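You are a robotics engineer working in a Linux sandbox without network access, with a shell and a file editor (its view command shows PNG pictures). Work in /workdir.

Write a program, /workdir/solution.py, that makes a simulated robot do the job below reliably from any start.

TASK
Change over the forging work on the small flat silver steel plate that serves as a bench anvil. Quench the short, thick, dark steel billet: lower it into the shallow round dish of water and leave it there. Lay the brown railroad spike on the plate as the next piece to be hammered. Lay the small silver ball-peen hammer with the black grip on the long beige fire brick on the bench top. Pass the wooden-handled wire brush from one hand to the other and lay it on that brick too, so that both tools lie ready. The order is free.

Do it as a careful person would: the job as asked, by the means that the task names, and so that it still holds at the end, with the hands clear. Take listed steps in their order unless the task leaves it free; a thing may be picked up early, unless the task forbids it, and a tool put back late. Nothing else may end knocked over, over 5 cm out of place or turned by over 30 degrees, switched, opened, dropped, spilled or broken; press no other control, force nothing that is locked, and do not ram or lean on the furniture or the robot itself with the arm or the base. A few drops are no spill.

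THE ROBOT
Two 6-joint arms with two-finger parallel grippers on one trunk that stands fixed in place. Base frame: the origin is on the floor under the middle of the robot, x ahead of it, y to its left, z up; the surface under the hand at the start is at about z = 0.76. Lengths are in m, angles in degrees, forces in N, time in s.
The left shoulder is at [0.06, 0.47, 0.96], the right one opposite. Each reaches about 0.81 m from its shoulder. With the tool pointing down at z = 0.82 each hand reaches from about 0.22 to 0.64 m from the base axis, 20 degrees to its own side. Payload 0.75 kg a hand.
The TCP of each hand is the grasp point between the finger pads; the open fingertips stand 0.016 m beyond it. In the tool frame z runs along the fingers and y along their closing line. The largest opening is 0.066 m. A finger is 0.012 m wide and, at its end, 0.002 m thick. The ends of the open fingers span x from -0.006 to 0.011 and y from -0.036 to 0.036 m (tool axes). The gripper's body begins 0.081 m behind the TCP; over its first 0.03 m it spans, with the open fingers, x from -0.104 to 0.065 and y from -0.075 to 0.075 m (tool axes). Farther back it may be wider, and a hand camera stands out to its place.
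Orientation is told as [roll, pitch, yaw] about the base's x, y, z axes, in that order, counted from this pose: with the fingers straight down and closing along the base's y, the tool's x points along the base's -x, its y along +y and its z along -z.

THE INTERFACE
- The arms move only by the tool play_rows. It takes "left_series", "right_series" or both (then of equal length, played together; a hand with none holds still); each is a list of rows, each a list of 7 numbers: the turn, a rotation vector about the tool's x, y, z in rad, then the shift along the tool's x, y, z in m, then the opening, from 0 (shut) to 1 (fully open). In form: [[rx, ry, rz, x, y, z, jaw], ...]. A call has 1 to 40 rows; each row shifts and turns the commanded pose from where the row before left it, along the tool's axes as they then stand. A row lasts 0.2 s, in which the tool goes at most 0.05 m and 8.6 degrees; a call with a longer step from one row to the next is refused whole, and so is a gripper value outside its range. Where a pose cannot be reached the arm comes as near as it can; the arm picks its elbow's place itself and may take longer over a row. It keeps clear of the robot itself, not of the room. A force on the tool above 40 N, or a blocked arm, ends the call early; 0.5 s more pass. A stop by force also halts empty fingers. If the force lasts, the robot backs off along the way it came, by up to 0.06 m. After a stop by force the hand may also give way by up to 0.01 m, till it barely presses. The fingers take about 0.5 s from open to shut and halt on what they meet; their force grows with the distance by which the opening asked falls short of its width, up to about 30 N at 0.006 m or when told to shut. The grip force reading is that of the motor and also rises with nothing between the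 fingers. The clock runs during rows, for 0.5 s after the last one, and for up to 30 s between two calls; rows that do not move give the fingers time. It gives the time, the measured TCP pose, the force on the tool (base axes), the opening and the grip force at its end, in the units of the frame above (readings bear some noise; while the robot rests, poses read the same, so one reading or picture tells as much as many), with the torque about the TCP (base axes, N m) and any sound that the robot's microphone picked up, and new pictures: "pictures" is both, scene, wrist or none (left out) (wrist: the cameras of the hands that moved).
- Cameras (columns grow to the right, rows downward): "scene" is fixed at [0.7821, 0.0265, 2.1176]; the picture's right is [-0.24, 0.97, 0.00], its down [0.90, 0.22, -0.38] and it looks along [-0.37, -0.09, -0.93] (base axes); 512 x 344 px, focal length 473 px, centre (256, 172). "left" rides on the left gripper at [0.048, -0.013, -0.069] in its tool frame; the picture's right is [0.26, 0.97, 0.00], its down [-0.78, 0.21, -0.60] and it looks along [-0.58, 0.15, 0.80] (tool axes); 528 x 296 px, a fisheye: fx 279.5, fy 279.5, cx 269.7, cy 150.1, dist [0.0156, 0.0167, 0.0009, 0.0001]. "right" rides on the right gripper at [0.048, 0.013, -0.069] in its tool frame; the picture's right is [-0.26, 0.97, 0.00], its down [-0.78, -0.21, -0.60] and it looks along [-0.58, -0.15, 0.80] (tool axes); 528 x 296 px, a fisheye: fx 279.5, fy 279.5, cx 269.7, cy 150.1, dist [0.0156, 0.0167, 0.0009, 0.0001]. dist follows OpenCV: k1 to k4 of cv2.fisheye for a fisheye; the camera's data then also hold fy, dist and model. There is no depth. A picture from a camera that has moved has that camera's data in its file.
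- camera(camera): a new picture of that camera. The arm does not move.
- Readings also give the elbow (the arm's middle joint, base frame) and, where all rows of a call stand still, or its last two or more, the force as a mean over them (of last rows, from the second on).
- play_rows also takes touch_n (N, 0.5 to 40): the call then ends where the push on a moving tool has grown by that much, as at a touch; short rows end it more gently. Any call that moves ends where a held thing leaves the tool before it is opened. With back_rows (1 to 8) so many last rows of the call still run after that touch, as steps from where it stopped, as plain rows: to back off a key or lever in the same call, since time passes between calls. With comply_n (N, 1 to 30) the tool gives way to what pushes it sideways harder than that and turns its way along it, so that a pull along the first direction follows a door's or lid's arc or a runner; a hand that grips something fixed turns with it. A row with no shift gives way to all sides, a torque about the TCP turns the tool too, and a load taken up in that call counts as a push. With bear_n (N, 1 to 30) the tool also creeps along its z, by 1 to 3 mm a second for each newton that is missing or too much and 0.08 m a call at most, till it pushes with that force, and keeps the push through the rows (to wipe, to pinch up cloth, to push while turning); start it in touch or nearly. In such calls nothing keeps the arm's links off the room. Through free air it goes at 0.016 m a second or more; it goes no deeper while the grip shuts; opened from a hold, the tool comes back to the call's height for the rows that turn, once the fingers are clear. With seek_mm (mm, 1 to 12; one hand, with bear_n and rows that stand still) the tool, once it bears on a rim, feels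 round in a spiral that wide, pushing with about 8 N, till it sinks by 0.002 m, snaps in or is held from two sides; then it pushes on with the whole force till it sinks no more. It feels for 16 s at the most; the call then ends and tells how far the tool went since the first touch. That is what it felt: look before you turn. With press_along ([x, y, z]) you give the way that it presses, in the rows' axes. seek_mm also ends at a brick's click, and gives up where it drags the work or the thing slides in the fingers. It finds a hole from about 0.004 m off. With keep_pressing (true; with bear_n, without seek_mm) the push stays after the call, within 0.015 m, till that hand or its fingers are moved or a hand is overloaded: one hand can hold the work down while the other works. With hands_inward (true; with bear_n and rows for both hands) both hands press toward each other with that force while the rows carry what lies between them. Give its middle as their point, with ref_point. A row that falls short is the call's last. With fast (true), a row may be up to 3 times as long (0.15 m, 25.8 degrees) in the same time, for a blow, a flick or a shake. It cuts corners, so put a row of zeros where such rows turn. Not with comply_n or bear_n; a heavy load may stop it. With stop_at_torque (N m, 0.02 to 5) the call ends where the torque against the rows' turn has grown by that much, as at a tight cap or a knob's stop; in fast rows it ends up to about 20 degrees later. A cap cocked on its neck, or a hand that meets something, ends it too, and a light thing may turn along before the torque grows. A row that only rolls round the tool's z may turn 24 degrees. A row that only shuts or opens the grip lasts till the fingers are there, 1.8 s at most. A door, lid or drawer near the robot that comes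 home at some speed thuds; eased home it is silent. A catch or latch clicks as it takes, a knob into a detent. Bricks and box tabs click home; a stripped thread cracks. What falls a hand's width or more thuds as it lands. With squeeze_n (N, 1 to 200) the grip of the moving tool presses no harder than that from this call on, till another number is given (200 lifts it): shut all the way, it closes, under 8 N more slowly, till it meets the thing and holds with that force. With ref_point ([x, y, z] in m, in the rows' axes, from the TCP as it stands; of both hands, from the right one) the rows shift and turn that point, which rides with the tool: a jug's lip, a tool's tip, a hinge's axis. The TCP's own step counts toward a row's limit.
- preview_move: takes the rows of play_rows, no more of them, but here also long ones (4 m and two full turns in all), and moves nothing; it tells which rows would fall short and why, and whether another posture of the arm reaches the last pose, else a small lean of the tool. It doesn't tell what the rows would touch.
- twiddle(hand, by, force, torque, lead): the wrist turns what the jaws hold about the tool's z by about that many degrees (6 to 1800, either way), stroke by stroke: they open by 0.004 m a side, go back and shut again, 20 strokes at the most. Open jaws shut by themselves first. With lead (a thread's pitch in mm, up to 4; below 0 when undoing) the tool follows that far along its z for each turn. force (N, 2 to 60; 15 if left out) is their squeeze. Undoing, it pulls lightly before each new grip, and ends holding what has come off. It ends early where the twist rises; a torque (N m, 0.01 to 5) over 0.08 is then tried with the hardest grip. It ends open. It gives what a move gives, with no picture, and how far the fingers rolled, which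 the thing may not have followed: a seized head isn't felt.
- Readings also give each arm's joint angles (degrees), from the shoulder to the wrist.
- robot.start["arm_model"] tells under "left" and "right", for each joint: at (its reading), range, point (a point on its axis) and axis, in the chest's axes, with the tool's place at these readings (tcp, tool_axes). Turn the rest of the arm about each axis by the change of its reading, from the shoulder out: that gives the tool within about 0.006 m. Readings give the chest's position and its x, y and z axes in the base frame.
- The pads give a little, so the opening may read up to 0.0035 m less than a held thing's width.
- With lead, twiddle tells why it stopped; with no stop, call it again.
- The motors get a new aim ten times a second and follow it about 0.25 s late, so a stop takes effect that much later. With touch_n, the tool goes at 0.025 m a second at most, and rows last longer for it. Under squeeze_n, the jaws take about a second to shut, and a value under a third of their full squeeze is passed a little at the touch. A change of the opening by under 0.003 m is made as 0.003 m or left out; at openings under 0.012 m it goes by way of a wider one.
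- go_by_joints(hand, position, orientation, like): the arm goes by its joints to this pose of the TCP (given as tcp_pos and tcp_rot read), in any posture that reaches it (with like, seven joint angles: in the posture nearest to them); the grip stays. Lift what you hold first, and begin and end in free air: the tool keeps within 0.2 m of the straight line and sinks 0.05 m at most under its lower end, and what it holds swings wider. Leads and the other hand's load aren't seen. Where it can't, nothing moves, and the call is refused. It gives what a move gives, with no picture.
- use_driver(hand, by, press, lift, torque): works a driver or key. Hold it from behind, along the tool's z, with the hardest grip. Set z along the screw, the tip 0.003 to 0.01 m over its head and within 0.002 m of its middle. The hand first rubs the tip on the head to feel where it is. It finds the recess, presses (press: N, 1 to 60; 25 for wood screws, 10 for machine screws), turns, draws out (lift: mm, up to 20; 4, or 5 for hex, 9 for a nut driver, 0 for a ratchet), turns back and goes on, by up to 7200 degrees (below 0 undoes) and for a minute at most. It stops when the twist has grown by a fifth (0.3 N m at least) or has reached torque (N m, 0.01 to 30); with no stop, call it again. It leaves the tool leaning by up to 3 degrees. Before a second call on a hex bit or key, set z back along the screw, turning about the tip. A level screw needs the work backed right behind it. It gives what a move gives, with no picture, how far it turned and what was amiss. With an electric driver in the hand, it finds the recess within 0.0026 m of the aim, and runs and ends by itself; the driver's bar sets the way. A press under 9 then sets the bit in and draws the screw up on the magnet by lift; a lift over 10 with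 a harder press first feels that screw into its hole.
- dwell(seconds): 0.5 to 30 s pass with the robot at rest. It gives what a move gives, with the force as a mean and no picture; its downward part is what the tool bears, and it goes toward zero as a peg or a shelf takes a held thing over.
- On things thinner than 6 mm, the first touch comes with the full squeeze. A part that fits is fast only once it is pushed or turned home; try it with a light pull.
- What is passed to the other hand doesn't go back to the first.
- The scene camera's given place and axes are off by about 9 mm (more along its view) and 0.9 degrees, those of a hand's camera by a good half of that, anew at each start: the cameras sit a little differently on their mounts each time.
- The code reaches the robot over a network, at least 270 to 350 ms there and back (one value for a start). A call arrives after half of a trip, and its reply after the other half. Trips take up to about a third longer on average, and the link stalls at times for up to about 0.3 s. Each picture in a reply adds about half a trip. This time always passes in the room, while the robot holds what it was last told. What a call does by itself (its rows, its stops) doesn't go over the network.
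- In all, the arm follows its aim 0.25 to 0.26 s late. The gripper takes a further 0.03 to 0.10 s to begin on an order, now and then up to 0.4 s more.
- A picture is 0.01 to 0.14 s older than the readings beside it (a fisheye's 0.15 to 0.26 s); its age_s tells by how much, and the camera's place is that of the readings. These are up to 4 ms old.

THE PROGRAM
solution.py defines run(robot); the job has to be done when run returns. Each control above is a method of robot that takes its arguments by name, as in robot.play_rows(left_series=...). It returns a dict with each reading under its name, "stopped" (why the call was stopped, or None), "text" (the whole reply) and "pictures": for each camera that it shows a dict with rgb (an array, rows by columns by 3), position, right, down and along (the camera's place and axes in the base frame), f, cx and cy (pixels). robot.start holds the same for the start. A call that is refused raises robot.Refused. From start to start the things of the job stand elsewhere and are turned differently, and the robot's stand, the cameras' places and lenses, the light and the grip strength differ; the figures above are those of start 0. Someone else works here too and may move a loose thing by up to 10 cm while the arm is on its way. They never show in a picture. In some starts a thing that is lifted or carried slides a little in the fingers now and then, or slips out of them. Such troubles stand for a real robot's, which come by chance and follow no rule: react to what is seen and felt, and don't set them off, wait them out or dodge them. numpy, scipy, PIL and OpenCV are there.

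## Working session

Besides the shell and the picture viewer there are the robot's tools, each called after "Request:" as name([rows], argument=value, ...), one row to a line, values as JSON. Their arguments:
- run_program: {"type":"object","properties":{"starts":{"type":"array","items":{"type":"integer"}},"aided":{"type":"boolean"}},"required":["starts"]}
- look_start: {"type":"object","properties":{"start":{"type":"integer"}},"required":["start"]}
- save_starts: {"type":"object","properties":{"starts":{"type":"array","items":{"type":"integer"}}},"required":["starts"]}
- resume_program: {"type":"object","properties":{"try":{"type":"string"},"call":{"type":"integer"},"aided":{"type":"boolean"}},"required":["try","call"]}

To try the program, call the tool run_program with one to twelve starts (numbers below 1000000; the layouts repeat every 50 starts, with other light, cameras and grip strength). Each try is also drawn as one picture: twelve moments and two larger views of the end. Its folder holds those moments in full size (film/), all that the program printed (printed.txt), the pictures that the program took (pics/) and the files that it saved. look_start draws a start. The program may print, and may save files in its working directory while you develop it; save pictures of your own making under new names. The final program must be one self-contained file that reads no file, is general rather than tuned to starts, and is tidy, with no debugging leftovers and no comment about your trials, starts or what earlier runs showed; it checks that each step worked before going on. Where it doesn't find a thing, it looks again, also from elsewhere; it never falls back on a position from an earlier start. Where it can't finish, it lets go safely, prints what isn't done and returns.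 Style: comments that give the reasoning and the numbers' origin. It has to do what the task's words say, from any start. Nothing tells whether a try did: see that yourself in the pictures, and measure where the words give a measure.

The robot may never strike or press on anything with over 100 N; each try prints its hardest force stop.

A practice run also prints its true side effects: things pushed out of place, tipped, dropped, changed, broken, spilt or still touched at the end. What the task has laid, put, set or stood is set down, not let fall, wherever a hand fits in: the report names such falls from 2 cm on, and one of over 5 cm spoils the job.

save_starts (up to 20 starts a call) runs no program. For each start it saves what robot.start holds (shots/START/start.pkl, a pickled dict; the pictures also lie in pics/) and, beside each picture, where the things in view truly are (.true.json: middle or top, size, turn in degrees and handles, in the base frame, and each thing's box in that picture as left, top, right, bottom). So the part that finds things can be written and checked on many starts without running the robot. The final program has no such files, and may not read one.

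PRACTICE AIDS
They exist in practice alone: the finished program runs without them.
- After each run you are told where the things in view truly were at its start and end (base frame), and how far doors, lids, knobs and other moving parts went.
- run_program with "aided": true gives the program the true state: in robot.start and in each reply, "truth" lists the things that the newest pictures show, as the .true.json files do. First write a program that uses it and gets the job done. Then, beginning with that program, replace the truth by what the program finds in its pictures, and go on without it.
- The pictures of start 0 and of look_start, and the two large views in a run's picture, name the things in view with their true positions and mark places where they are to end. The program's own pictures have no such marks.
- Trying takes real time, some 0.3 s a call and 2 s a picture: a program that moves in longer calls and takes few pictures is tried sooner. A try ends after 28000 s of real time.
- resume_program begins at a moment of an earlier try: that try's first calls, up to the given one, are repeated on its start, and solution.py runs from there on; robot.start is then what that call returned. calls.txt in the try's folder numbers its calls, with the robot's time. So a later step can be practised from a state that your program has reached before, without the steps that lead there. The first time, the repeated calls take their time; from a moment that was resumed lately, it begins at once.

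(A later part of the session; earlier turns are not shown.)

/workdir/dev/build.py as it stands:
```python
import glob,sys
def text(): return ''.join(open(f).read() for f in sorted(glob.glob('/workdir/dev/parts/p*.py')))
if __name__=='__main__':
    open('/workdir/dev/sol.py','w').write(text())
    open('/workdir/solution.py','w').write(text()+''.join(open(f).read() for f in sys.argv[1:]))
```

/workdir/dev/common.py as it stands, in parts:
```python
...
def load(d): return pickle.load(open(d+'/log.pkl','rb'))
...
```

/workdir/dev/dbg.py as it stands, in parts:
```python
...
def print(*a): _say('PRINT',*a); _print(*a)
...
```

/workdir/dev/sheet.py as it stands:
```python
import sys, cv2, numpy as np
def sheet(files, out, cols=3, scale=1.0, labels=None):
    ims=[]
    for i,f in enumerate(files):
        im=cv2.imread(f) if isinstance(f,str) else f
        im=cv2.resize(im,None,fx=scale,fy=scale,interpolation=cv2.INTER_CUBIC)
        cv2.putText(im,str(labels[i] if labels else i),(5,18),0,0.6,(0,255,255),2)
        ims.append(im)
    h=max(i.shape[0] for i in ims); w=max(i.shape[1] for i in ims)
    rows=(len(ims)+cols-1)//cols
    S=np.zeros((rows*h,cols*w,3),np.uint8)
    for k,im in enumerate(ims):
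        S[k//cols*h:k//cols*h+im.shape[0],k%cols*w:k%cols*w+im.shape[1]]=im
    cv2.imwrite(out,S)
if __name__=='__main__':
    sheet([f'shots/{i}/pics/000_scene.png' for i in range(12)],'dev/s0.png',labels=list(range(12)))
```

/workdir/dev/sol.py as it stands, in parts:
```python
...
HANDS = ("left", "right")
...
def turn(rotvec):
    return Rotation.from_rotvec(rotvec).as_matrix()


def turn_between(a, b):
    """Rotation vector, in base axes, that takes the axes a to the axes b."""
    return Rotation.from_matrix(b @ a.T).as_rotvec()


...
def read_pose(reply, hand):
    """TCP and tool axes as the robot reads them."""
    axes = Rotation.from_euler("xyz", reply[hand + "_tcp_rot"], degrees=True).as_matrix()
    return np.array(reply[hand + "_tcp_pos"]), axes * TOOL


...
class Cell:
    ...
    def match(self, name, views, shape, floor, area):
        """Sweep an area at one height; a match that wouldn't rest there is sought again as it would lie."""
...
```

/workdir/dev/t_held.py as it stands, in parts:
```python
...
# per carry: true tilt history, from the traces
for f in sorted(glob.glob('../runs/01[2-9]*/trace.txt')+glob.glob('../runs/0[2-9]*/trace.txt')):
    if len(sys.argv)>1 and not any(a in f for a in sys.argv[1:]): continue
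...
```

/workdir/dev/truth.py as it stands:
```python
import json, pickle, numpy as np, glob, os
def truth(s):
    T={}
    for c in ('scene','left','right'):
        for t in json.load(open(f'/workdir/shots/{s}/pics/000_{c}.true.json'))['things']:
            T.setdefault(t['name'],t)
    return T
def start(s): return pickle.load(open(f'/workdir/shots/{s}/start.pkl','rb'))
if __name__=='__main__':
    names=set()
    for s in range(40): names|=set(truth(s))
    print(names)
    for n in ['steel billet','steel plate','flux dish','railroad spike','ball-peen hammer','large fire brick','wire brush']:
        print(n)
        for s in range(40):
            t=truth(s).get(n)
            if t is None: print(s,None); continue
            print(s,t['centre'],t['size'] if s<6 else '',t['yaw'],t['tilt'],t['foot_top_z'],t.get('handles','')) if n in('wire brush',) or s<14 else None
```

```bash
cd /workdir/dev; python3 - <<'E'
from common import *
L=load('../runs/019_start60')
np.set_printoptions(precision=1)
for i in range(28,110):
    n,r=L[i]
    if n=='camera':
        print(i,'cam',list(r['pictures'])); continue
    g=r['goal']['right']; t=[x for x in r['truth'] if x['name']=='wire brush']
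    print(i,r['t'],'goal',g[:3]*1000,np.degrees(g[3:]),'read',np.array(r['right_tcp_pos'])*1000,'F',r['right_wrist_force'],r['right_grip_width'],t and (t[0]['centre'],t[0]['yaw']))
E
```

```text
28 60.6 goal [255.2 -50.4 812.7] [88.2 35.1 -0.1] read [242.1 -48.1 806.5] F [1.7, -0.5, 4.4] 0.0292 ([0.252, 0.065, 0.8], -92.0)
29 62.5 goal [255.2 -50.4 784.7] [88.2 35.1 -0.1] read [241.5 -46.8 787. ] F [-2.5, -8.2, 12.2] 0.0292 ([0.251, 0.066, 0.78], -92.0)
30 63.6 goal [255.2 -50.4 776.7] [88.2 35.1 -0.1] read [241.5 -46.6 787. ] F [-4.1, -9.3, 11.3] 0.0292 ([0.251, 0.066, 0.78], -92.0)
31 65.3 goal [254.  -48.6 792.5] [88.7 35.4 -0.3] read [240.6 -48.8 787.4] F [6.4, 10.5, -11.6] 0.0292 ([0.25, 0.064, 0.78], -92.0)
32 67.4 goal [254.  -48.6 792.5] [88.7 35.4 -0.3] read [240.5 -48.8 787.6] F [-0.6, -0.6, 1.4] 0.047 ([0.25, 0.064, 0.78], -92.0)
33 69.9 goal [254.  -48.6 852.5] [88.7 35.4 -0.3] read [243.  -50.3 848.9] F [2.1, 4.2, -9.8] 0.047 ([0.25, 0.064, 0.78], -92.0)
34 72.7 goal [264.9 -67.2 957.5] [88.5  0.   0. ] read [264.1 -66.5 971. ] F [-6.8, -15.1, -4.1] 0.0659 ([0.25, 0.064, 0.78], -92.0)
35 cam ['right']
36 76.1 goal [251.  -50.9 839.2] [88. 35. -0.] read [240.1 -46.4 849.4] F [1.4, 2.9, 3.9] 0.0481 ([0.25, 0.064, 0.78], -92.0)
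37 77.8 goal [251.  -50.9 824.3] [88. 35. -0.] read [241.  -46.5 838.4] F [-0.1, 0.5, 6.6] 0.0481 ([0.25, 0.064, 0.78], -92.0)
38 79.5 goal [251.  -50.9 824.3] [88. 35. -0.] read [239.6 -49.1 820.8] F [0.7, 2.0, 5.1] 0.0481 ([0.25, 0.064, 0.78], -92.0)
39 81.0 goal [251.  -50.9 824.3] [88. 35. -0.] read [239.4 -50.  819.2] F [-0.1, -0.7, 5.6] 0.0481 ([0.25, 0.064, 0.78], -92.0)
40 83.6 goal [251.  -50.9 791.3] [88. 35. -0.] read [239.2 -50.9 786.5] F [0.2, -2.2, 5.5] 0.0481 ([0.25, 0.064, 0.78], -92.0)
41 85.1 goal [251.  -50.9 791.3] [88. 35. -0.] read [238.7 -50.6 786.4] F [-1.8, -2.0, 5.2] 0.0481 ([0.25, 0.064, 0.78], -92.0)
42 86.8 goal [251.  -50.9 791.3] [88. 35. -0.] read [238.8 -50.  786.3] F [0.4, 0.2, 4.2] 0.0292 ([0.249, 0.064, 0.78], -92.0)
43 88.5 goal [251.  -50.9 831.3] [88. 35. -0.] read [236.7 -57.7 806.7] F [3.6, 5.6, -12.1] 0.0292 ([0.247, 0.057, 0.798], -93.0)
44 90.1 goal [251.  -50.9 856.3] [88. 35. -0.] read [235.7 -58.8 829.7] F [1.1, 1.3, -12.0] 0.0292 ([0.245, 0.056, 0.821], -93.0)
45 91.8 goal [251.  -50.9 831.3] [88. 35. -0.] read [237.8 -52.6 825.3] F [0.3, 1.7, 6.0] 0.0292 ([0.247, 0.063, 0.821], -92.0)
46 93.5 goal [251.  -50.9 856.3] [88. 35. -0.] read [235.5 -59.8 830. ] F [0.1, 4.8, -11.8] 0.0292 ([0.244, 0.055, 0.822], -92.0)
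47 95.2 goal [251.  -50.9 831.3] [88. 35. -0.] read [238.6 -52.4 824.3] F [-1.2, -2.8, 4.2] 0.0292 ([0.249, 0.063, 0.82], -93.0)
48 96.9 goal [255.2 -50.9 812.9] [88.2 35.2 -0.3] read [240.9 -50.4 807.1] F [-0.8, -1.1, 5.2] 0.0292 ([0.251, 0.064, 0.803], -92.0)
49 98.3 goal [255.2 -50.9 812.9] [88.2 35.2 -0.3] read [244.5 -52.4 804.5] F [-5.1, -4.6, 4.9] 0.0292 ([0.255, 0.062, 0.8], -93.0)
50 99.8 goal [255.2 -50.9 812.9] [88.2 35.2 -0.3] read [244.6 -52.2 804.5] F [-4.2, -7.9, 3.3] 0.0292 ([0.255, 0.063, 0.8], -93.0)
51 101.3 goal [255.2 -50.9 812.9] [88.2 35.2 -0.3] read [241.2 -50.5 804.6] F [-2.6, -7.3, 2.0] 0.0292 ([0.251, 0.064, 0.799], -92.0)
52 103.6 goal [255.2 -50.9 784.9] [88.2 35.2 -0.3] read [241.1 -45.3 786.1] F [-5.5, -10.1, 10.1] 0.0292 ([0.251, 0.069, 0.78], -92.0)
53 104.7 goal [255.2 -50.9 776.9] [88.2 35.2 -0.3] read [241.2 -45.1 786.1] F [-5.6, -9.2, 9.8] 0.0292 ([0.252, 0.069, 0.78], -92.0)
54 106.5 goal [254.7 -46.6 792.6] [88.9 35.9 -1. ] read [241.2 -48.6 796. ] F [3.4, 5.9, -11.9] 0.0292 ([0.251, 0.066, 0.789], -92.0)
55 109.0 goal [254.7 -46.6 792.6] [88.9 35.9 -1. ] read [241.3 -48.4 796.4] F [0.1, 0.4, 1.2] 0.047 ([0.251, 0.064, 0.78], -92.0)
56 111.3 goal [254.7 -46.6 852.6] [88.9 35.9 -1. ] read [241.5 -49.1 854.7] F [1.9, 2.5, -9.3] 0.047 ([0.251, 0.064, 0.78], -92.0)
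57 114.1 goal [266.  -65.7 957.5] [88.3  0.   0. ] read [267.  -67.7 978. ] F [-6.6, -15.2, -5.3] 0.0659 ([0.251, 0.064, 0.78], -92.0)
58 cam ['right']
59 117.4 goal [251.5 -49.8 839.2] [87.6 35.  -0. ] read [240.8 -47.6 852.7] F [4.8, 7.4, 0.5] 0.0481 ([0.251, 0.064, 0.78], -92.0)
60 119.1 goal [251.5 -49.8 824.3] [87.6 35.  -0. ] read [242.3 -45.9 847.5] F [1.2, 1.3, 7.4] 0.0481 ([0.251, 0.064, 0.78], -92.0)
61 120.8 goal [251.5 -49.8 824.3] [87.6 35.  -0. ] read [240.9 -49.7 829.5] F [-2.7, -2.2, 3.1] 0.0481 ([0.251, 0.064, 0.78], -92.0)
62 122.2 goal [251.5 -49.8 824.3] [87.6 35.  -0. ] read [239.7 -50.8 827.9] F [-4.2, -5.2, 2.6] 0.0481 ([0.251, 0.064, 0.78], -92.0)
63 123.7 goal [251.5 -49.8 824.3] [87.6 35.  -0. ] read [239.3 -51.3 827.1] F [-6.4, -9.5, 3.5] 0.0481 ([0.251, 0.064, 0.78], -92.0)
64 126.4 goal [251.5 -49.8 788.3] [87.6 35.  -0. ] read [239.1 -48.4 793.6] F [0.9, -1.3, 5.5] 0.0481 ([0.251, 0.064, 0.78], -92.0)
65 127.9 goal [251.5 -49.8 788.3] [87.6 35.  -0. ] read [238.8 -47.9 793.7] F [2.0, 1.0, 4.8] 0.0481 ([0.251, 0.064, 0.78], -92.0)
66 129.4 goal [251.5 -49.8 788.3] [87.6 35.  -0. ] read [238.7 -48.7 793.1] F [-1.1, 0.2, 3.8] 0.0481 ([0.251, 0.064, 0.78], -92.0)
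67 130.9 goal [251.5 -49.8 788.3] [87.6 35.  -0. ] read [239.7 -52.1 791.4] F [-0.2, 2.3, 2.0] 0.0481 ([0.251, 0.064, 0.78], -92.0)
68 132.6 goal [251.5 -49.8 788.3] [87.6 35.  -0. ] read [239.8 -52.3 791.3] F [0.0, 3.1, 3.1] 0.0294 ([0.251, 0.064, 0.78], -93.0)
69 134.3 goal [251.5 -49.8 828.3] [87.6 35.  -0. ] read [237.4 -61.3 812.8] F [-0.1, 3.8, -11.8] 0.0294 ([0.247, 0.056, 0.799], -93.0)
70 136.0 goal [251.5 -49.8 853.3] [87.6 35.  -0. ] read [236.5 -62.6 837.3] F [-0.4, 2.2, -12.0] 0.0294 ([0.245, 0.055, 0.825], -92.0)
71 137.6 goal [251.5 -49.8 828.3] [87.6 35.  -0. ] read [239.7 -55.5 832.1] F [1.2, -0.3, 4.7] 0.0294 ([0.249, 0.062, 0.823], -93.0)
72 139.3 goal [251.5 -49.8 853.3] [87.6 35.  -0. ] read [238.1 -61.2 837. ] F [0.8, 1.7, -11.9] 0.0294 ([0.247, 0.056, 0.824], -93.0)
73 141.1 goal [251.5 -49.8 828.3] [87.6 35.  -0. ] read [241.5 -53.7 833.2] F [2.1, 0.1, 5.1] 0.0294 ([0.251, 0.063, 0.825], -93.0)
74 142.7 goal [255.2 -52.7 818.4] [88.2 35.   0.3] read [242.2 -56.1 823. ] F [-0.2, 0.3, 4.5] 0.0294 ([0.251, 0.061, 0.814], -92.0)
75 144.3 goal [255.2 -52.7 818.4] [88.2 35.   0.3] read [241.7 -57.  819.4] F [-4.7, -7.3, 5.1] 0.0294 ([0.25, 0.06, 0.81], -92.0)
76 145.8 goal [255.2 -52.7 818.4] [88.2 35.   0.3] read [243.8 -52.8 819.1] F [-2.7, -7.8, 5.9] 0.0294 ([0.252, 0.064, 0.811], -92.0)
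77 147.3 goal [255.2 -52.7 818.4] [88.2 35.   0.3] read [243.9 -52.5 819.1] F [-3.1, -6.2, 5.0] 0.0294 ([0.252, 0.065, 0.811], -92.0)
78 149.5 goal [255.2 -52.7 790.4] [88.2 35.   0.3] read [242.6 -51.1 794.3] F [-2.4, -1.5, 5.4] 0.0294 ([0.251, 0.066, 0.786], -91.0)
79 151.2 goal [255.2 -52.7 782.4] [88.2 35.   0.3] read [243.3 -49.2 791.1] F [-4.1, -8.6, 12.5] 0.0294 ([0.253, 0.068, 0.78], -92.0)
80 152.5 goal [255.2 -52.7 774.4] [88.2 35.   0.3] read [243.6 -48.3 791.3] F [-5.4, -9.7, 14.0] 0.0292 ([0.253, 0.068, 0.78], -92.0)
81 154.3 goal [257.1 -48.3 798.4] [88.3 36.2 -0. ] read [242.7 -52.2 805.8] F [3.8, 7.8, -12.8] 0.0294 ([0.251, 0.065, 0.795], -92.0)
82 156.8 goal [257.1 -48.3 798.4] [88.3 36.2 -0. ] read [242.8 -52.2 806.1] F [-0.6, -2.0, 1.2] 0.0475 ([0.251, 0.065, 0.78], -92.0)
83 159.3 goal [257.1 -48.3 858.4] [88.3 36.2 -0. ] read [245.1 -51.  864.2] F [-1.5, 2.2, -10.9] 0.0475 ([0.251, 0.065, 0.78], -92.0)
84 162.1 goal [267.2 -66.  957.5] [88.1  0.   0. ] read [268.3 -65.8 982.3] F [-7.1, -15.8, -5.2] 0.0659 ([0.251, 0.065, 0.78], -92.0)
85 cam ['right']
86 165.4 goal [253.6 -49.7 839.2] [88.2 35.  -0. ] read [239.6 -48.1 854.8] F [3.9, 10.2, -1.4] 0.0481 ([0.251, 0.065, 0.78], -92.0)
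87 167.1 goal [253.6 -49.7 824.3] [88.2 35.  -0. ] read [240.6 -47.  850.5] F [1.9, 1.5, 5.9] 0.0481 ([0.251, 0.065, 0.78], -92.0)
88 168.7 goal [253.6 -49.7 824.3] [88.2 35.  -0. ] read [242.6 -50.7 831.8] F [-1.3, -1.8, 5.0] 0.0481 ([0.251, 0.065, 0.78], -92.0)
89 170.2 goal [253.6 -49.7 824.3] [88.2 35.  -0. ] read [242.4 -50.2 832. ] F [1.5, 1.1, 4.7] 0.0481 ([0.251, 0.065, 0.78], -92.0)
90 171.6 goal [253.6 -49.7 824.3] [88.2 35.  -0. ] read [242.4 -51.6 831.1] F [-4.3, -5.8, 3.5] 0.0481 ([0.251, 0.065, 0.78], -92.0)
91 174.3 goal [253.6 -49.7 785.3] [88.2 35.  -0. ] read [241.9 -50.4 794.4] F [2.5, -0.2, 5.2] 0.0481 ([0.251, 0.065, 0.78], -92.0)
92 175.8 goal [253.6 -49.7 785.3] [88.2 35.  -0. ] read [240.2 -50.1 793.6] F [3.0, 0.1, 4.4] 0.0481 ([0.251, 0.065, 0.78], -92.0)
93 177.2 goal [253.6 -49.7 785.3] [88.2 35.  -0. ] read [239.9 -51.2 792.9] F [2.0, -0.1, 4.3] 0.0481 ([0.251, 0.065, 0.78], -92.0)
94 178.7 goal [253.6 -49.7 785.3] [88.2 35.  -0. ] read [239.7 -51.3 792.6] F [-1.4, -4.8, 5.1] 0.0481 ([0.251, 0.065, 0.78], -92.0)
95 180.3 goal [253.6 -49.7 785.3] [88.2 35.  -0. ] read [239.7 -51.2 792.1] F [-3.2, -4.5, 5.0] 0.0294 ([0.251, 0.065, 0.78], -93.0)
96 182.0 goal [253.6 -49.7 825.3] [88.2 35.  -0. ] read [237.4 -56.4 814.4] F [4.3, 9.8, -11.9] 0.0294 ([0.246, 0.06, 0.802], -92.0)
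97 183.7 goal [253.6 -49.7 850.3] [88.2 35.  -0. ] read [237.  -58.  836.4] F [-0.2, 2.7, -12.4] 0.0294 ([0.245, 0.059, 0.823], -92.0)
98 185.5 goal [253.6 -49.7 825.3] [88.2 35.  -0. ] read [240.8 -50.8 831.9] F [-1.1, -2.8, 5.6] 0.0294 ([0.25, 0.066, 0.823], -92.0)
99 187.1 goal [253.6 -49.7 850.3] [88.2 35.  -0. ] read [238.5 -57.3 836. ] F [-1.3, 0.4, -11.8] 0.0294 ([0.247, 0.059, 0.823], -92.0)
100 188.8 goal [253.6 -49.7 825.3] [88.2 35.  -0. ] read [241.2 -51.1 833.1] F [1.8, -1.0, 5.7] 0.0294 ([0.251, 0.066, 0.824], -93.0)
101 190.3 goal [255.2 -51.1 819.8] [88.2 34.7  0.1] read [241.3 -52.4 827.7] F [0.0, 2.2, 2.0] 0.0294 ([0.25, 0.064, 0.818], -92.0)
102 191.8 goal [255.2 -51.1 819.8] [88.2 34.7  0.1] read [242.3 -53.6 826.2] F [-4.0, -4.5, 3.1] 0.0294 ([0.252, 0.063, 0.816], -92.0)
103 193.3 goal [255.2 -51.1 819.8] [88.2 34.7  0.1] read [242.8 -54.  824.5] F [-7.4, -10.1, 3.1] 0.0294 ([0.253, 0.063, 0.814], -93.0)
104 194.8 goal [255.2 -51.1 819.8] [88.2 34.7  0.1] read [243.8 -51.5 824.6] F [-3.9, -9.0, 4.1] 0.0294 ([0.255, 0.065, 0.815], -93.0)
105 197.1 goal [255.2 -51.1 791.8] [88.2 34.7  0.1] read [242.7 -49.9 797.3] F [-2.9, -7.7, 6.8] 0.0294 ([0.254, 0.066, 0.787], -93.0)
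106 198.8 goal [255.2 -51.1 783.8] [88.2 34.7  0.1] read [243. -49. 792.] F [-4.1, -10.2, 8.5] 0.0294 ([0.254, 0.067, 0.78], -93.0)
107 200.5 goal [255.2 -51.1 775.8] [88.2 34.7  0.1] read [243.9 -46.2 791.8] F [-3.0, -8.1, 12.9] 0.0294 ([0.256, 0.07, 0.78], -93.0)
108 202.4 goal [257.5 -45.6 798.9] [87.8 35.8  0.1] read [242.8 -50.6 804. ] F [0.3, 4.2, -12.5] 0.0294 ([0.253, 0.065, 0.792], -93.0)
109 204.9 goal [257.5 -45.6 798.9] [87.8 35.8  0.1] read [242.9 -50.5 804.4] F [0.2, -0.1, 1.6] 0.0475 ([0.253, 0.064, 0.78], -93.0)
```

View /workdir/runs/019_start60/film.png

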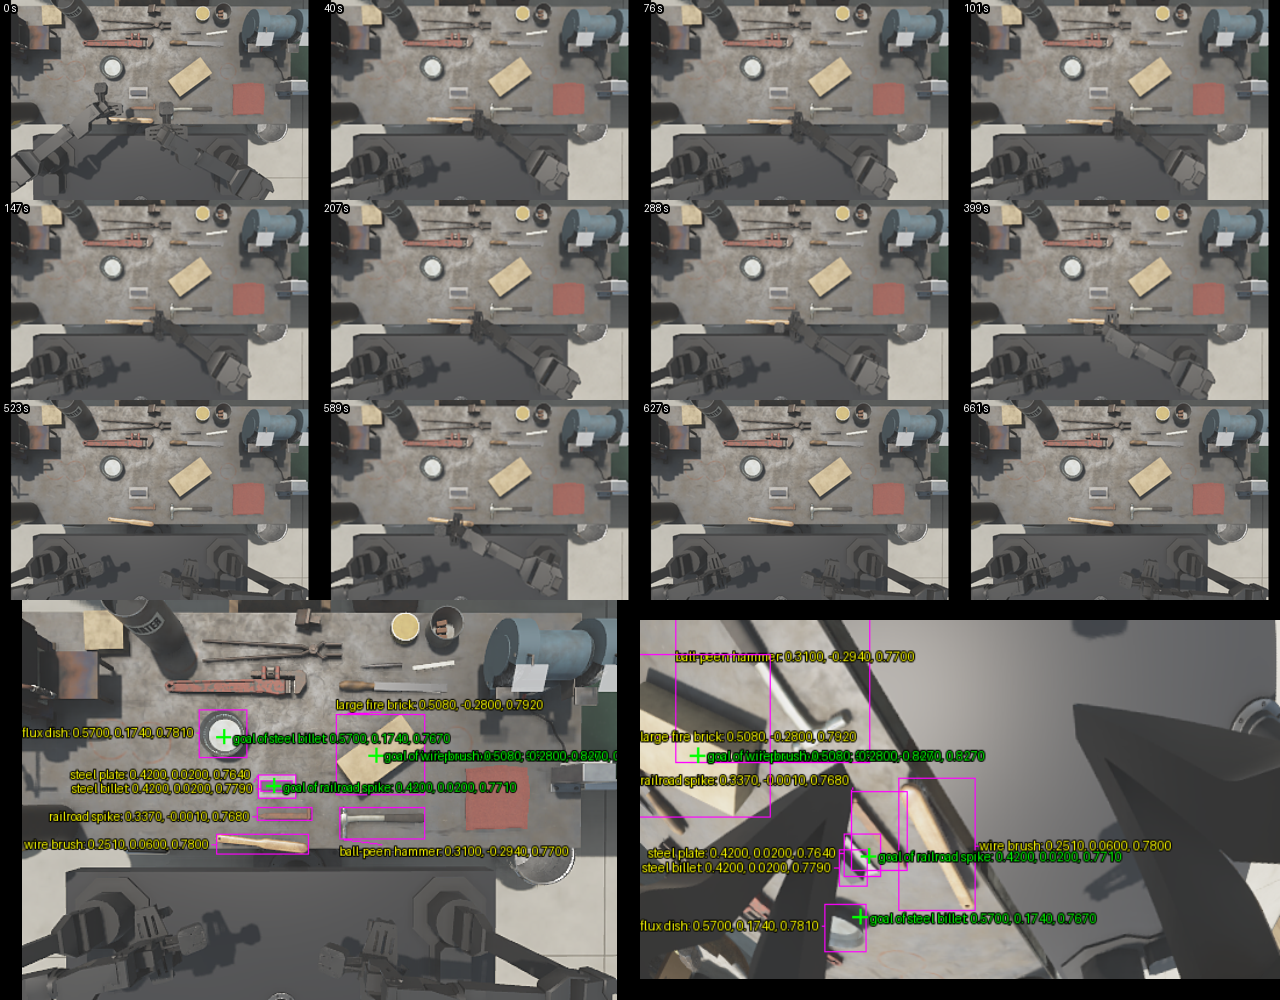

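```bash
cd /workdir/dev; cat > t_drift.py <<'E'
from common import *
def drift(d,h,verbose=False):
    L=load(d); p,R=read_pose(L[0][1],h); out=[]
    for i,(n,r) in enumerate(L[1:],1):
        if n!='play_rows' or h+'_series' not in r['args']: continue
        for row in r['args'][h+'_series']:
            p=p+R@row[3:6]; R=R@turn(row[:3])
        m,Rm=read_pose(r,h)
        if r['stopped']: p,R=m,Rm
        if verbose: print(i,'cmd',p*1000,'read-cmd',(m-p)*1000,np.degrees(turn_between(R,Rm)),r[h+'_grip_width'],r[h+'_wrist_force'],r['stopped'] or '', [l for l in r['text'].split('\n')[20:] if 'chest' not in l and 'joints allow' not in l and 'right_' not in l])
        elif r['goal'][h][2]>1.01 and r['goal'][h][0]<.1: out.append(np.round((m-p)*1000).astype(int).tolist())
    return out
if __name__=='__main__':
  if len(sys.argv)>2: drift('../runs/'+sys.argv[1],sys.argv[2],True)
  else:
    for d in sorted(glob.glob('../runs/'+sys.argv[1]+'*')):
        for h in HANDS: print(d[8:],h[0],drift(d,h)[:9])
E
python3 t_drift.py 016; python3 t_drift.py 019_start60 right | sed -n 10,75p | cut -c1-220
```

```text
016_start13 l [[2, -1, -3], [1, -1, -1], [1, -2, -2]]
016_start13 r [[1, 2, -3], [3, 3, -3], [-1, 2, -4], [1, 1, -3], [0, 2, -3]]
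016_start17 l [[1, -2, -1], [0, -1, -1], [0, -2, -2]]
016_start17 r [[3, 2, -2], [2, 3, -3], [2, 0, -8], [2, 4, -4], [2, 2, -3]]
016_start19 l [[2, 0, -2], [0, 1, -7], [3, 0, -7], [1, -1, -1], [1, -3, 0]]
016_start19 r [[1, 0, -1], [0, 2, -3], [0, 4, -5], [0, 3, -4], [0, 0, -8], [2, 3, -1]]
016_start23 l [[0, -4, -1], [1, 1, -4], [0, -2, 0], [2, -1, 0]]
016_start23 r [[0, 0, -2], [2, 3, -3], [1, 1, -3], [0, 2, -1], [2, 2, -3]]
016_start27 l [[1, -3, -3], [0, -2, -3], [1, -2, -4], [-1, 0, -7], [0, -2, -3]]
016_start27 r [[1, 1, 0], [1, 2, 0], [1, 1, 0]]
016_start31 l [[-1, -1, -2], [2, 0, -6], [1, -2, -2], [1, -4, -2]]
016_start31 r [[1, 2, -4], [0, 1, -3], [-1, -1, -8], [0, 5, -2], [0, 3, -4]]
016_start37 l [[1, -1, -2], [0, -2, -2], [0, 0, -7], [1, -3, -3]]
016_start37 r [[1, 2, -3], [1, 4, -3], [3, 4, -3], [2, 3, -4], [3, 3, -3]]
016_start52 l [[1, -3, -1], [1, -3, -2], [1, 0, -2]]
016_start52 r [[2, 2, -2], [3, 2, -1], [2, -1, -5], [3, 2, -3], [1, 1, -3], [0, 1, -1], [2, 2, 0], [-1, 1, -1], [1, 1, -3]]
016_start62 l [[1, -1, -2], [3, 3, -2], [1, 2, -9], [1, 2, -8], [0, 1, -7], [0, 4, -6], [2, 2, -8], [0, 2, -9], [-2, 1, -9]]
016_start62 r [[1, 3, -2], [1, 1, -3]]
016_start66 l [[1, -2, -2], [0, -3, -1], [3, -3, -2]]
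016_start66 r [[2, 0, -3], [-1, 4, 0], [0, 3, 0], [-2, 3, -2], [-1, 1, 0]]
016_start75 l [[1, -1, -2], [1, 2, -5], [-1, 2, -5], [1, 0, -2], [1, -1, -2]]
016_start75 r [[1, 1, -2], [1, 3, -1], [3, 5, -2], [1, 5, -4], [0, 5, -4]]
016_start80 l [[0, -1, -1], [2, -2, -2], [1, -4, -2]]
016_start80 r [[1, 1, -1], [0, 2, -3], [2, 1, -4], [3, 2, -4], [2, 4, -4]]
16 cmd [248.8 -53.7 812.5] read-cmd [-0.6  2.6  2.5] [ 0.3 -0.4  0.3] 0.0481 [-4.0, -0.8, 1.6]  []
17 cmd [247.8 -53.3 782.9] read-cmd [0.8 3.8 7.5] [ 0.7 -0.5 -0. ] 0.0481 [-0.2, -1.7, 5.8]  []
18 cmd [247.6 -52.4 780.9] read-cmd [0.4 2.4 5.4] [ 0.5 -0.2 -0.3] 0.0481 [-1.8, -5.3, 6.0]  []
19 cmd [247.5 -50.8 783.2] read-cmd [0.5 0.4 2.7] [-0.  -0.1 -0.1] 0.0481 [-4.8, -9.0, 5.0]  []
20 cmd [247.9 -49.1 785.7] read-cmd [0.4 0.4 1. ] [-0.  -0.2 -0.2] 0.0481 [-4.5, -6.5, 4.5]  []
21 cmd [247.9 -49.1 785.7] read-cmd [0.6 0.8 1.3] [ 0.1 -0.2 -0.2] 0.0292 [-0.8, -3.9, 1.7]  []
22 cmd [249.2 -49.6 825.1] read-cmd [ -3.6  -3.7 -16.6] [-1.7  1.1  0. ] 0.0292 [-0.3, 1.4, -11.3]  []
23 cmd [250.1 -49.8 849.8] read-cmd [ -1.9  -3.1 -16. ] [-1.8  0.8 -0.2] 0.0292 [0.5, -0.3, -11.3]  []
24 cmd [249.2 -49.6 825.1] read-cmd [2.1 4.  5.8] [ 0.5 -0.5 -0.1] 0.0292 [1.5, 1.6, 4.5]  []
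25 cmd [250.1 -49.8 849.8] read-cmd [ -4.   -3.1 -14.6] [-1.6  1.1  0.3] 0.0292 [-1.2, 1.9, -11.8]  []
26 cmd [249.2 -49.6 825.1] read-cmd [0.2 2.3 7.2] [ 0.7 -0.2 -0. ] 0.0292 [1.8, 0.1, 5.4]  []
27 cmd [243.3 -49.4 803.9] read-cmd [1.7 2.4 6.8] [ 0.7 -0.3 -0.4] 0.0292 [2.4, 0.3, 4.3]  []
28 cmd [241.1 -51.1 800. ] read-cmd [1.  3.  6.5] [ 0.7 -0.5 -0. ] 0.0292 [1.7, -0.5, 4.4]  []
29 cmd [240.3 -50.7 772.4] read-cmd [ 1.2  3.9 14.6] [ 1.  -0.5 -0. ] 0.0292 [-2.5, -8.2, 12.2]  []
30 cmd [240.1 -50.6 764.5] read-cmd [ 1.4  4.  22.5] [ 1.  -0.5 -0.1] 0.0292 [-4.1, -9.3, 11.3]  []
31 cmd [241.2 -46.8 786.7] read-cmd [-0.6 -2.   0.7] [-1.3  0.5 -0.1] 0.0292 [6.4, 10.5, -11.6]  []
32 cmd [241.2 -46.8 786.7] read-cmd [-0.7 -2.   0.9] [-1.2  0.4 -0.1] 0.047 [-0.6, -0.6, 1.4]  []
33 cmd [243.2 -47.4 845.9] read-cmd [-0.2 -2.9  3. ] [-1.2  0.3 -0.2] 0.047 [2.1, 4.2, -9.8]  []
34 cmd [264.3 -67.3 953.6] read-cmd [-0.2  0.8 17.4] [ 0.4 -0.3 -0.2] 0.0659 [-6.8, -15.1, -4.1]  []
36 cmd [239.6 -50.2 832.3] read-cmd [ 0.5  3.8 17.1] [ 0.4 -0.3  0.3] 0.0481 [1.4, 2.9, 3.9]  []
37 cmd [239.1 -50.1 817.7] read-cmd [ 1.9  3.6 20.7] [ 0.6 -0.6  0.2] 0.0481 [-0.1, 0.5, 6.6]  []
38 cmd [237.4 -53.7 799.7] read-cmd [ 2.2  4.6 21.1] [ 0.8 -0.4  0.4] 0.0481 [0.7, 2.0, 5.1]  []
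39 cmd [237.3 -54.8 799.7] read-cmd [ 2.1  4.8 19.5] [ 0.9 -0.2  0.4] 0.0481 [-0.1, -0.7, 5.6]  []
40 cmd [236.2 -54.6 767.1] read-cmd [ 3.   3.7 19.4] [ 0.6 -0.5 -0.1] 0.0481 [0.2, -2.2, 5.5]  []
41 cmd [234.8 -53.8 767.1] read-cmd [ 3.9  3.2 19.3] [ 0.7 -0.6  0. ] 0.0481 [-1.8, -2.0, 5.2]  []
42 cmd [234.8 -53.8 767.1] read-cmd [ 4.   3.8 19.2] [ 0.9 -0.6  0.1] 0.0292 [0.4, 0.2, 4.2]  []
43 cmd [236.1 -54.1 806.6] read-cmd [ 0.6 -3.6  0.1] [-1.6  0.4 -0.1] 0.0292 [3.6, 5.6, -12.1]  []
44 cmd [237.  -54.2 831.3] read-cmd [-1.3 -4.6 -1.6] [-1.9  0.8 -0.2] 0.0292 [1.1, 1.3, -12.0]  []
45 cmd [236.1 -54.1 806.6] read-cmd [ 1.7  1.5 18.7] [ 0.5 -0.4  0.2] 0.0292 [0.3, 1.7, 6.0]  []
46 cmd [237.  -54.2 831.3] read-cmd [-1.5 -5.6 -1.3] [-1.7  0.9  0.2] 0.0292 [0.1, 4.8, -11.8]  []
47 cmd [236.1 -54.1 806.6] read-cmd [ 2.5  1.7 17.7] [ 0.3 -0.3 -0.2] 0.0292 [-1.2, -2.8, 4.2]  []
48 cmd [239.6 -53.9 788.3] read-cmd [ 1.3  3.5 18.8] [ 0.6 -0.4  0.2] 0.0292 [-0.8, -1.1, 5.2]  []
49 cmd [242.4 -53.  788.3] read-cmd [ 2.1  0.6 16.2] [ 0.3 -0.3  0. ] 0.0292 [-5.1, -4.6, 4.9]  []
50 cmd [240.9 -50.6 790.2] read-cmd [ 3.7 -1.6 14.3] [ 0.1  0.  -0.3] 0.0292 [-4.2, -7.9, 3.3]  []
51 cmd [239.4 -48.3 792.1] read-cmd [ 1.8 -2.2 12.5] [-0.1  0.1 -0.2] 0.0292 [-2.6, -7.3, 2.0]  []
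52 cmd [238.5 -48.1 764.4] read-cmd [ 2.6  2.8 21.7] [ 0.7 -0.5 -0.1] 0.0292 [-5.5, -10.1, 10.1]  []
53 cmd [238.2 -48.  756.5] read-cmd [ 3.   2.9 29.6] [ 0.8 -0.6 -0.1] 0.0292 [-5.6, -9.2, 9.8]  []
54 cmd [241.4 -45.4 786.3] read-cmd [-0.2 -3.2  9.7] [-1.6  0.6 -0.2] 0.0292 [3.4, 5.9, -11.9]  []
55 cmd [241.4 -45.4 786.3] read-cmd [-0.1 -3.  10.1] [-1.6  0.5 -0.2] 0.047 [0.1, 0.4, 1.2]  []
56 cmd [243.5 -45.8 845.6] read-cmd [-2.  -3.3  9.1] [-1.5  0.9 -0.1] 0.047 [1.9, 2.5, -9.3]  []
57 cmd [265.1 -65.8 953.1] read-cmd [ 1.9 -1.9 24.9] [ 0.3 -0.4 -0.4] 0.0659 [-6.6, -15.2, -5.3]  []
59 cmd [239.9 -49.9 832.1] read-cmd [ 0.9  2.3 20.6] [-0.5  0.2  0.1] 0.0481 [4.8, 7.4, 0.5]  []
60 cmd [239.3 -49.9 817.4] read-cmd [ 3.   4.  30.1] [ 0.5 -0.4 -0.1] 0.0481 [1.2, 1.3, 7.4]  []
61 cmd [237.8 -53.8 799.4] read-cmd [ 3.1  4.1 30.1] [ 0.9 -0.6 -0.1] 0.0481 [-2.7, -2.2, 3.1]  []
62 cmd [237.  -53.8 799.4] read-cmd [ 2.7  3.  28.5] [ 0.8 -0.6 -0.1] 0.0481 [-4.2, -5.2, 2.6]  []
63 cmd [237.  -52.7 799.4] read-cmd [ 2.3  1.4 27.7] [ 0.5 -0.4 -0.3] 0.0481 [-6.4, -9.5, 3.5]  []
64 cmd [235.7 -52.6 763.8] read-cmd [ 3.4  4.2 29.8] [ 0.7 -0.4 -0.5] 0.0481 [0.9, -1.3, 5.5]  []
65 cmd [235.4 -54.3 763.8] read-cmd [ 3.4  6.4 29.9] [ 0.9 -0.6 -0.2] 0.0481 [2.0, 1.0, 4.8]  []
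66 cmd [235.7 -56.1 763.8] read-cmd [ 3.   7.4 29.3] [ 0.9 -0.9  0.1] 0.0481 [-1.1, 0.2, 3.8]  []
67 cmd [236.  -57.4 763.8] read-cmd [ 3.7  5.3 27.6] [ 0.7 -0.7  0.1] 0.0481 [-0.2, 2.3, 2.0]  []
68 cmd [236.  -57.4 763.8] read-cmd [ 3.8  5.1 27.5] [ 0.8 -0.7  0.1] 0.0294 [0.0, 3.1, 3.1]  []
69 cmd [237.4 -57.5 803.3] read-cmd [ 0.  -3.8  9.5] [-1.8  0.7  0. ] 0.0294 [-0.1, 3.8, -11.8]  []
70 cmd [238.3 -57.6 828.1] read-cmd [-1.8 -5.   9.2] [-1.8  0.9  0.1] 0.0294 [-0.4, 2.2, -12.0]  []
71 cmd [237.4 -57.5 803.3] read-cmd [ 2.3  2.  28.8] [ 0.4 -0.3  0. ] 0.0294 [1.2, -0.3, 4.7]  []
72 cmd [238.3 -57.6 828.1] read-cmd [-0.2 -3.6  8.9] [-1.7  0.7 -0.2] 0.0294 [0.8, 1.7, -11.9]  []
73 cmd [237.4 -57.5 803.3] read-cmd [ 4.1  3.8 29.9] [ 0.5 -0.5 -0.2] 0.0294 [2.1, 0.1, 5.1]  []
74 cmd [240.6 -60.6 793.4] read-cmd [ 1.6  4.5 29.6] [ 0.8 -0.6 -0.1] 0.0294 [-0.2, 0.3, 4.5]  []
75 cmd [242.  -57.7 793.4] read-cmd [-0.3  0.7 26. ] [ 0.1 -0.2 -0.2] 0.0294 [-4.7, -7.3, 5.1]  []
76 cmd [243.2 -53.7 793.4] read-cmd [ 0.6  0.9 25.7] [ 0.3 -0.3 -0.2] 0.0294 [-2.7, -7.8, 5.9]  []
77 cmd [242.7 -53.6 793.4] read-cmd [ 1.2  1.1 25.7] [ 0.4 -0.4 -0.4] 0.0294 [-3.1, -6.2, 5.0]  []
78 cmd [241.7 -53.5 765.7] read-cmd [ 0.9  2.4 28.6] [ 0.5 -0.3 -0.2] 0.0294 [-2.4, -1.5, 5.4]  []
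79 cmd [241.5 -53.5 757.8] read-cmd [ 1.8  4.3 33.3] [ 1.2 -0.5 -0.3] 0.0294 [-4.1, -8.6, 12.5]  []
80 cmd [241.2 -53.4 749.9] read-cmd [ 2.4  5.1 41.4] [ 1.4 -0.6 -0.4] 0.0292 [-5.4, -9.7, 14.0]  []
81 cmd [243.7 -48.3 791.6] read-cmd [-1.  -3.9 14.2] [-1.6  0.5 -0.1] 0.0294 [3.8, 7.8, -12.8]  []
82 cmd [243.7 -48.3 791.6] read-cmd [-0.9 -3.9 14.5] [-1.6  0.5 -0.1] 0.0475 [-0.6, -2.0, 1.2]  []
83 cmd [245.8 -48.4 850.9] read-cmd [-0.7 -2.6 13.3] [-1.4  0.8  0. ] 0.0475 [-1.5, 2.2, -10.9]  []
```

```bash
cd /workdir/dev; python3 - <<'E'
from common import *
import collections,re
L=load('../runs/019_start60')
for i in (29,30,31,53):
    print(i,[l for l in L[i][1]['text'].split('\n') if not l.startswith(('left_','chest'))]); print([k for k in L[i][1] if not k.startswith(('left_','right_'))])
C=collections.Counter()
for d in glob.glob('../runs/01[2-9]*'):
    try: L=load(d)
    except Exception: continue
    for n,r in L:
        for l in r.get('text','').split('\n'):
            if not re.match(r'(left|right)[_ ]|chest|t:',l): C[re.sub(r'[-\d.]+','#',l)[:200]]+=1
for k,v in C.most_common(): print(v,k)
E
```

```text
29 ['t: 62.5', 'right_tcp_pos: [0.2415, -0.0468, 0.787]', 'right_tcp_rot: [0.1, -34.2, 90.1]', 'right_wrist_force: [-2.5, -8.2, 12.2]', 'right_ft_torque: [-0.05, 0.28, 0.34]', 'right_grip_width: 0.0292', 'right_grasp_force: 33.0', 'right_joint angles: [59.7, 27.3, 0.0, 118.2, 76.0, 17.1, -101.3]', 'right_elbow: [0.1561, -0.306, 1.1989]', "right hand out of reach, approached as far as the arm can: row 5 (row 5: the arm would meet the robot's body; short by 0.005 m and 0.0 degrees)", "right joints allow a turn about the tool's z of: [130.0, 0.0]"]
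['stopped', 'text', 't', 'right hand out of reach, approached as far as the arm can', "right joints allow a turn about the tool's z of", 'chest position', 'chest axes', 'truth', 'pictures', 'args', 'goal']
30 ['t: 63.6', 'right_tcp_pos: [0.2415, -0.0466, 0.787]', 'right_tcp_rot: [0.1, -34.2, 90.1]', 'right_wrist_force: [-4.1, -9.3, 11.3]', 'right_ft_torque: [0.0, 0.25, 0.29]', 'right_grip_width: 0.0292', 'right_grasp_force: 33.2', 'right_joint angles: [59.7, 27.3, 0.0, 118.2, 76.0, 17.1, -101.3]', 'right_elbow: [0.1561, -0.306, 1.1989]', "right hand out of reach, approached as far as the arm can: row 1 (row 1: the arm would meet the robot's body; short by 0.005 m and 0.0 degrees)", "right joints allow a turn about the tool's z of: [130.0, 0.0]"]
['stopped', 'text', 't', 'right hand out of reach, approached as far as the arm can', "right joints allow a turn about the tool's z of", 'chest position', 'chest axes', 'truth', 'pictures', 'args', 'goal']
31 ['t: 65.3', 'right_tcp_pos: [0.2406, -0.0488, 0.7874]', 'right_tcp_rot: [0.7, -32.9, 89.6]', 'right_wrist_force: [6.4, 10.5, -11.6]', 'right_mean force: [6.04, 10.59, -11.81]', 'right_ft_torque: [-0.11, -0.38, -0.28]', 'right_grip_width: 0.0292', 'right_grasp_force: 33.2', 'right_joint angles: [59.8, 26.9, 0.0, 117.9, 69.7, 17.4, -94.7]', 'right_elbow: [0.1549, -0.307, 1.2001]', "right joints allow a turn about the tool's z of: [270.0, -80.0]"]
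['stopped', 'text', 't', "right joints allow a turn about the tool's z of", 'chest position', 'chest axes', 'truth', 'pictures', 'args', 'goal']
53 ['t: 104.7', 'right_tcp_pos: [0.2412, -0.0451, 0.7861]', 'right_tcp_rot: [-0.6, -34.6, 90.3]', 'right_wrist_force: [-5.6, -9.2, 9.8]', 'right_ft_torque: [-0.09, -0.12, -0.03]', 'right_grip_width: 0.0292', 'right_grasp_force: 33.0', 'right_joint angles: [60.0, 27.4, 0.0, 118.4, 79.0, 16.3, -104.2]', 'right_elbow: [0.1552, -0.3052, 1.1991]', "right hand out of reach, approached as far as the arm can: row 1 (row 1: the arm would meet the robot's body; short by 0.004 m and 0.0 degrees)", "right joints allow a turn about the tool's z of: [130.0, 0.0]"]
['stopped', 'text', 't', 'right hand out of reach, approached as far as the arm can', "right joints allow a turn about the tool's z of", 'chest position', 'chest axes', 'truth', 'pictures', 'args', 'goal']
1364 taken
1033 stops so far: #, the hardest at # N
157 stopped in row # (left hand): the force on the tool passed its limit at # N (the readings are from after the stop); the commanded pose is now the measured one
45 stopped in row # (right hand): the force on the tool changed by as much as was asked; the commanded pose now lies on the row's line, as far along as the tool got
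28 stopped in row # (left hand): the force on the tool changed by as much as was asked; the commanded pose now lies on the row's line, as far along as the tool got
6 stopped in row # (right hand): the force on the tool passed its limit at # N (the readings are from after the stop); the commanded pose is now the measured one
4 stopped in row # (left hand): the held thing left the tool; the commanded pose is now the measured one
```

```bash
cd /workdir/dev; python3 - <<'E'
from common import *
import collections,re
for d in sorted(glob.glob('../runs/01[2-9]*')):
    try: L=load(d)
    except Exception: continue
    n=0
    for i,(m,r) in enumerate(L):
        for k in r:
            if 'reach' in k and n<5:
                n+=1; h=k.split()[0]; print(d[8:],i,h,r[k][:130],r[h+'_tcp_pos'],r[h+'_tcp_rot'])
K=collections.Counter(k for d in glob.glob('../runs/016*') for m,r in load(d) for k in r); print(K)
E
```

```text
012_start12 52 left row 7 (row 7: the arm can't take that pose from this posture; short by 0.013 m and 4.0 degrees) [0.3144, 0.3029, 0.851] [3.7, -31.8, -46.4]
012_start12 54 left row 1 (row 1: the arm can't take that pose from this posture; short by 0.013 m and 3.0 degrees) [0.3147, 0.3027, 0.8331] [3.4, -32.1, -46.1]
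012_start12 63 left row 5 (row 5: the arm can't take that pose from this posture; short by 0.006 m and 0.0 degrees) [0.3134, 0.2991, 0.8405] [2.5, -32.9, -45.0]
016_start62 41 left row 7 (row 7: the arm can't take that pose from this posture; short by 0.012 m and 4.0 degrees) [0.3162, 0.3003, 0.8497] [3.2, -32.3, -46.5]
019_start60 29 right row 5 (row 5: the arm would meet the robot's body; short by 0.005 m and 0.0 degrees) [0.2415, -0.0468, 0.787] [0.1, -34.2, 90.1]
019_start60 30 right row 1 (row 1: the arm would meet the robot's body; short by 0.005 m and 0.0 degrees) [0.2415, -0.0466, 0.787] [0.1, -34.2, 90.1]
019_start60 53 right row 1 (row 1: the arm would meet the robot's body; short by 0.004 m and 0.0 degrees) [0.2412, -0.0451, 0.7861] [-0.6, -34.6, 90.3]
019_start60 80 right row 2 (row 2: the arm would meet the robot's body; short by 0.003 m and 0.0 degrees) [0.2436, -0.0483, 0.7913] [0.1, -34.6, 89.7]
019_start60 269 right row 2 (row 2: the arm would meet the robot's body; short by 0.003 m and 0.0 degrees) [0.2363, -0.0524, 0.7956] [0.8, -43.5, 89.2]
Counter({'stopped': 2294, 'text': 2294, 'truth': 2294, 'pictures': 2294, 'args': 2282, 'goal': 2282, 't': 1800, 'left_tcp_pos': 1800, 'left_tcp_rot': 1800, 'left_wrist_force': 1800, 'left_ft_torque': 1800, 'left_grip_width': 1800, 'left_grasp_force': 1800, 'left_joint angles': 1800, 'left_elbow': 1800, 'right_tcp_pos': 1800, 'right_tcp_rot': 1800, 'right_wrist_force': 1800, 'right_ft_torque': 1800, 'right_grip_width': 1800, 'right_grasp_force': 1800, 'right_joint angles': 1800, 'right_elbow': 1800, 'chest position': 1800, 'chest axes': 1800, 'left_mean force': 1780, 'right_mean force': 1780, "right joints allow a turn about the tool's z of": 1058, "left joints allow a turn about the tool's z of": 730, 'taken': 494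, 'state': 494, 'stops so far': 352, 'arm_model': 12, 'stopped in row 5 (left hand)': 10, 'stopped in row 4 (left hand)': 9, 'stopped in row 3 (left hand)': 5, 'stopped in row 3 (right hand)': 2, 'stopped in row 1 (right hand)': 2, 'stopped in row 6 (left hand)': 1, 'left hand out of reach, approached as far as the arm can': 1, 'stopped in row 7 (left hand)': 1, 'stopped in row 2 (left hand)': 1})
```

```bash
cd /workdir/dev; cat t_plan2.py; cat truth.py; ls ../shots | tr '\n' ' '; python3 - <<'E'
from common import *
s=start(0); print(s['arm_model']['left'])
E
```

```text
from t_plan import *
for s in map(int,sys.argv[1:]):
    j=job(s); line=f'{s:2d} plate y {j.map["plate"][1]*1000:.0f}'; t0=time.time()
    for n in ('hammer','brush'): j.map.put(n,SHAPES[n][0],compose(j.map['brick'],pose_at(0,.025 if n=='brush' else -.025,.064)),LEVEL)
    for n in ('billet','spike'):
      sh=SHAPES[n][0]
      for k in range(3):
        c0=j.plan.best_pick(n,j.cell.arms,j.plan.goal_places(n,sh))[0]
        a,g,room,places=j.choose(n)
        c,p=j.plan.best_place(a,Load(n,sh,g),j.map[n],places or j.plan.goal_places(n,sh))
        M=[a.chain.moment(a.solve(compose(x,g)),sh.mass) for x in (j.map[n],p)]
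        line+=f' | {n[0]} {c0:.1f} {a.hand[0]} l{np.degrees(g[4]):.0f} M {M[0]:.1f} {M[1]:.1f}'+(f' -> {f(p)} {j.plan.best_pick(n,j.cell.arms,places)[0]:.1f}' if places else '')
        j.map.put(n,sh,pose_at(*p[:2],BENCH_Z+FLOORS['bench' if places else GOALS[n]],p[3]),LEVEL)
        if not places: break
        j.relayed.add(n)
    print(line,round(time.time()-t0),flush=True)
import json, pickle, numpy as np, glob, os
def truth(s):
    T={}
    for c in ('scene','left','right'):
        for t in json.load(open(f'/workdir/shots/{s}/pics/000_{c}.true.json'))['things']:
            T.setdefault(t['name'],t)
    return T
def start(s): return pickle.load(open(f'/workdir/shots/{s}/start.pkl','rb'))
if __name__=='__main__':
    names=set()
    for s in range(40): names|=set(truth(s))
    print(names)
    for n in ['steel billet','steel plate','flux dish','railroad spike','ball-peen hammer','large fire brick','wire brush']:
        print(n)
        for s in range(40):
            t=truth(s).get(n)
            if t is None: print(s,None); continue
            print(s,t['centre'],t['size'] if s<6 else '',t['yaw'],t['tilt'],t['foot_top_z'],t.get('handles','')) if n in('wire brush',) or s<14 else None
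0 1 10 11 12 13 14 15 16 17 18 19 2 20 21 22 23 24 25 26 27 28 29 3 30 31 32 33 34 35 36 37 38 39 4 5 6 7 8 9 {'at': [52.51, 20.11, 0.0, 76.62, 0.0, 84.12, 52.4], 'range': [[-175.0, 175.0], [-104.0, 70.0], [0.0, 0.0], [2.0, 178.0], [-175.0, 175.0], [-105.0, 126.0], [-175.0, 175.0]], 'point': [[0.06, 0.47, -0.048], [0.06, 0.47, 0.0], [0.06, 0.47, 0.0], [0.1568, 0.3438, 0.2612], [0.2777, 0.1862, 0.2378], [0.3382, 0.1074, 0.226], [0.3372, 0.1086, 0.1213]], 'axis': [[0.0, 0.0, -1.0], [0.7934, 0.6087, 0.0], [0.0, 0.0, 0.0], [0.7934, 0.6087, 0.0], [-0.6045, 0.7879, 0.1173], [0.7934, 0.6087, -0.0001], [0.0092, -0.0119, 0.9999]], 'slides': [False, False, False, False, False, False, False], 'tcp': [0.3364, 0.1098, 0.0263], 'tool_axes': [[-1.0, 0.0009, 0.0084], [0.001, 0.9999, 0.0119], [-0.0084, 0.0119, -0.9999]]}
```

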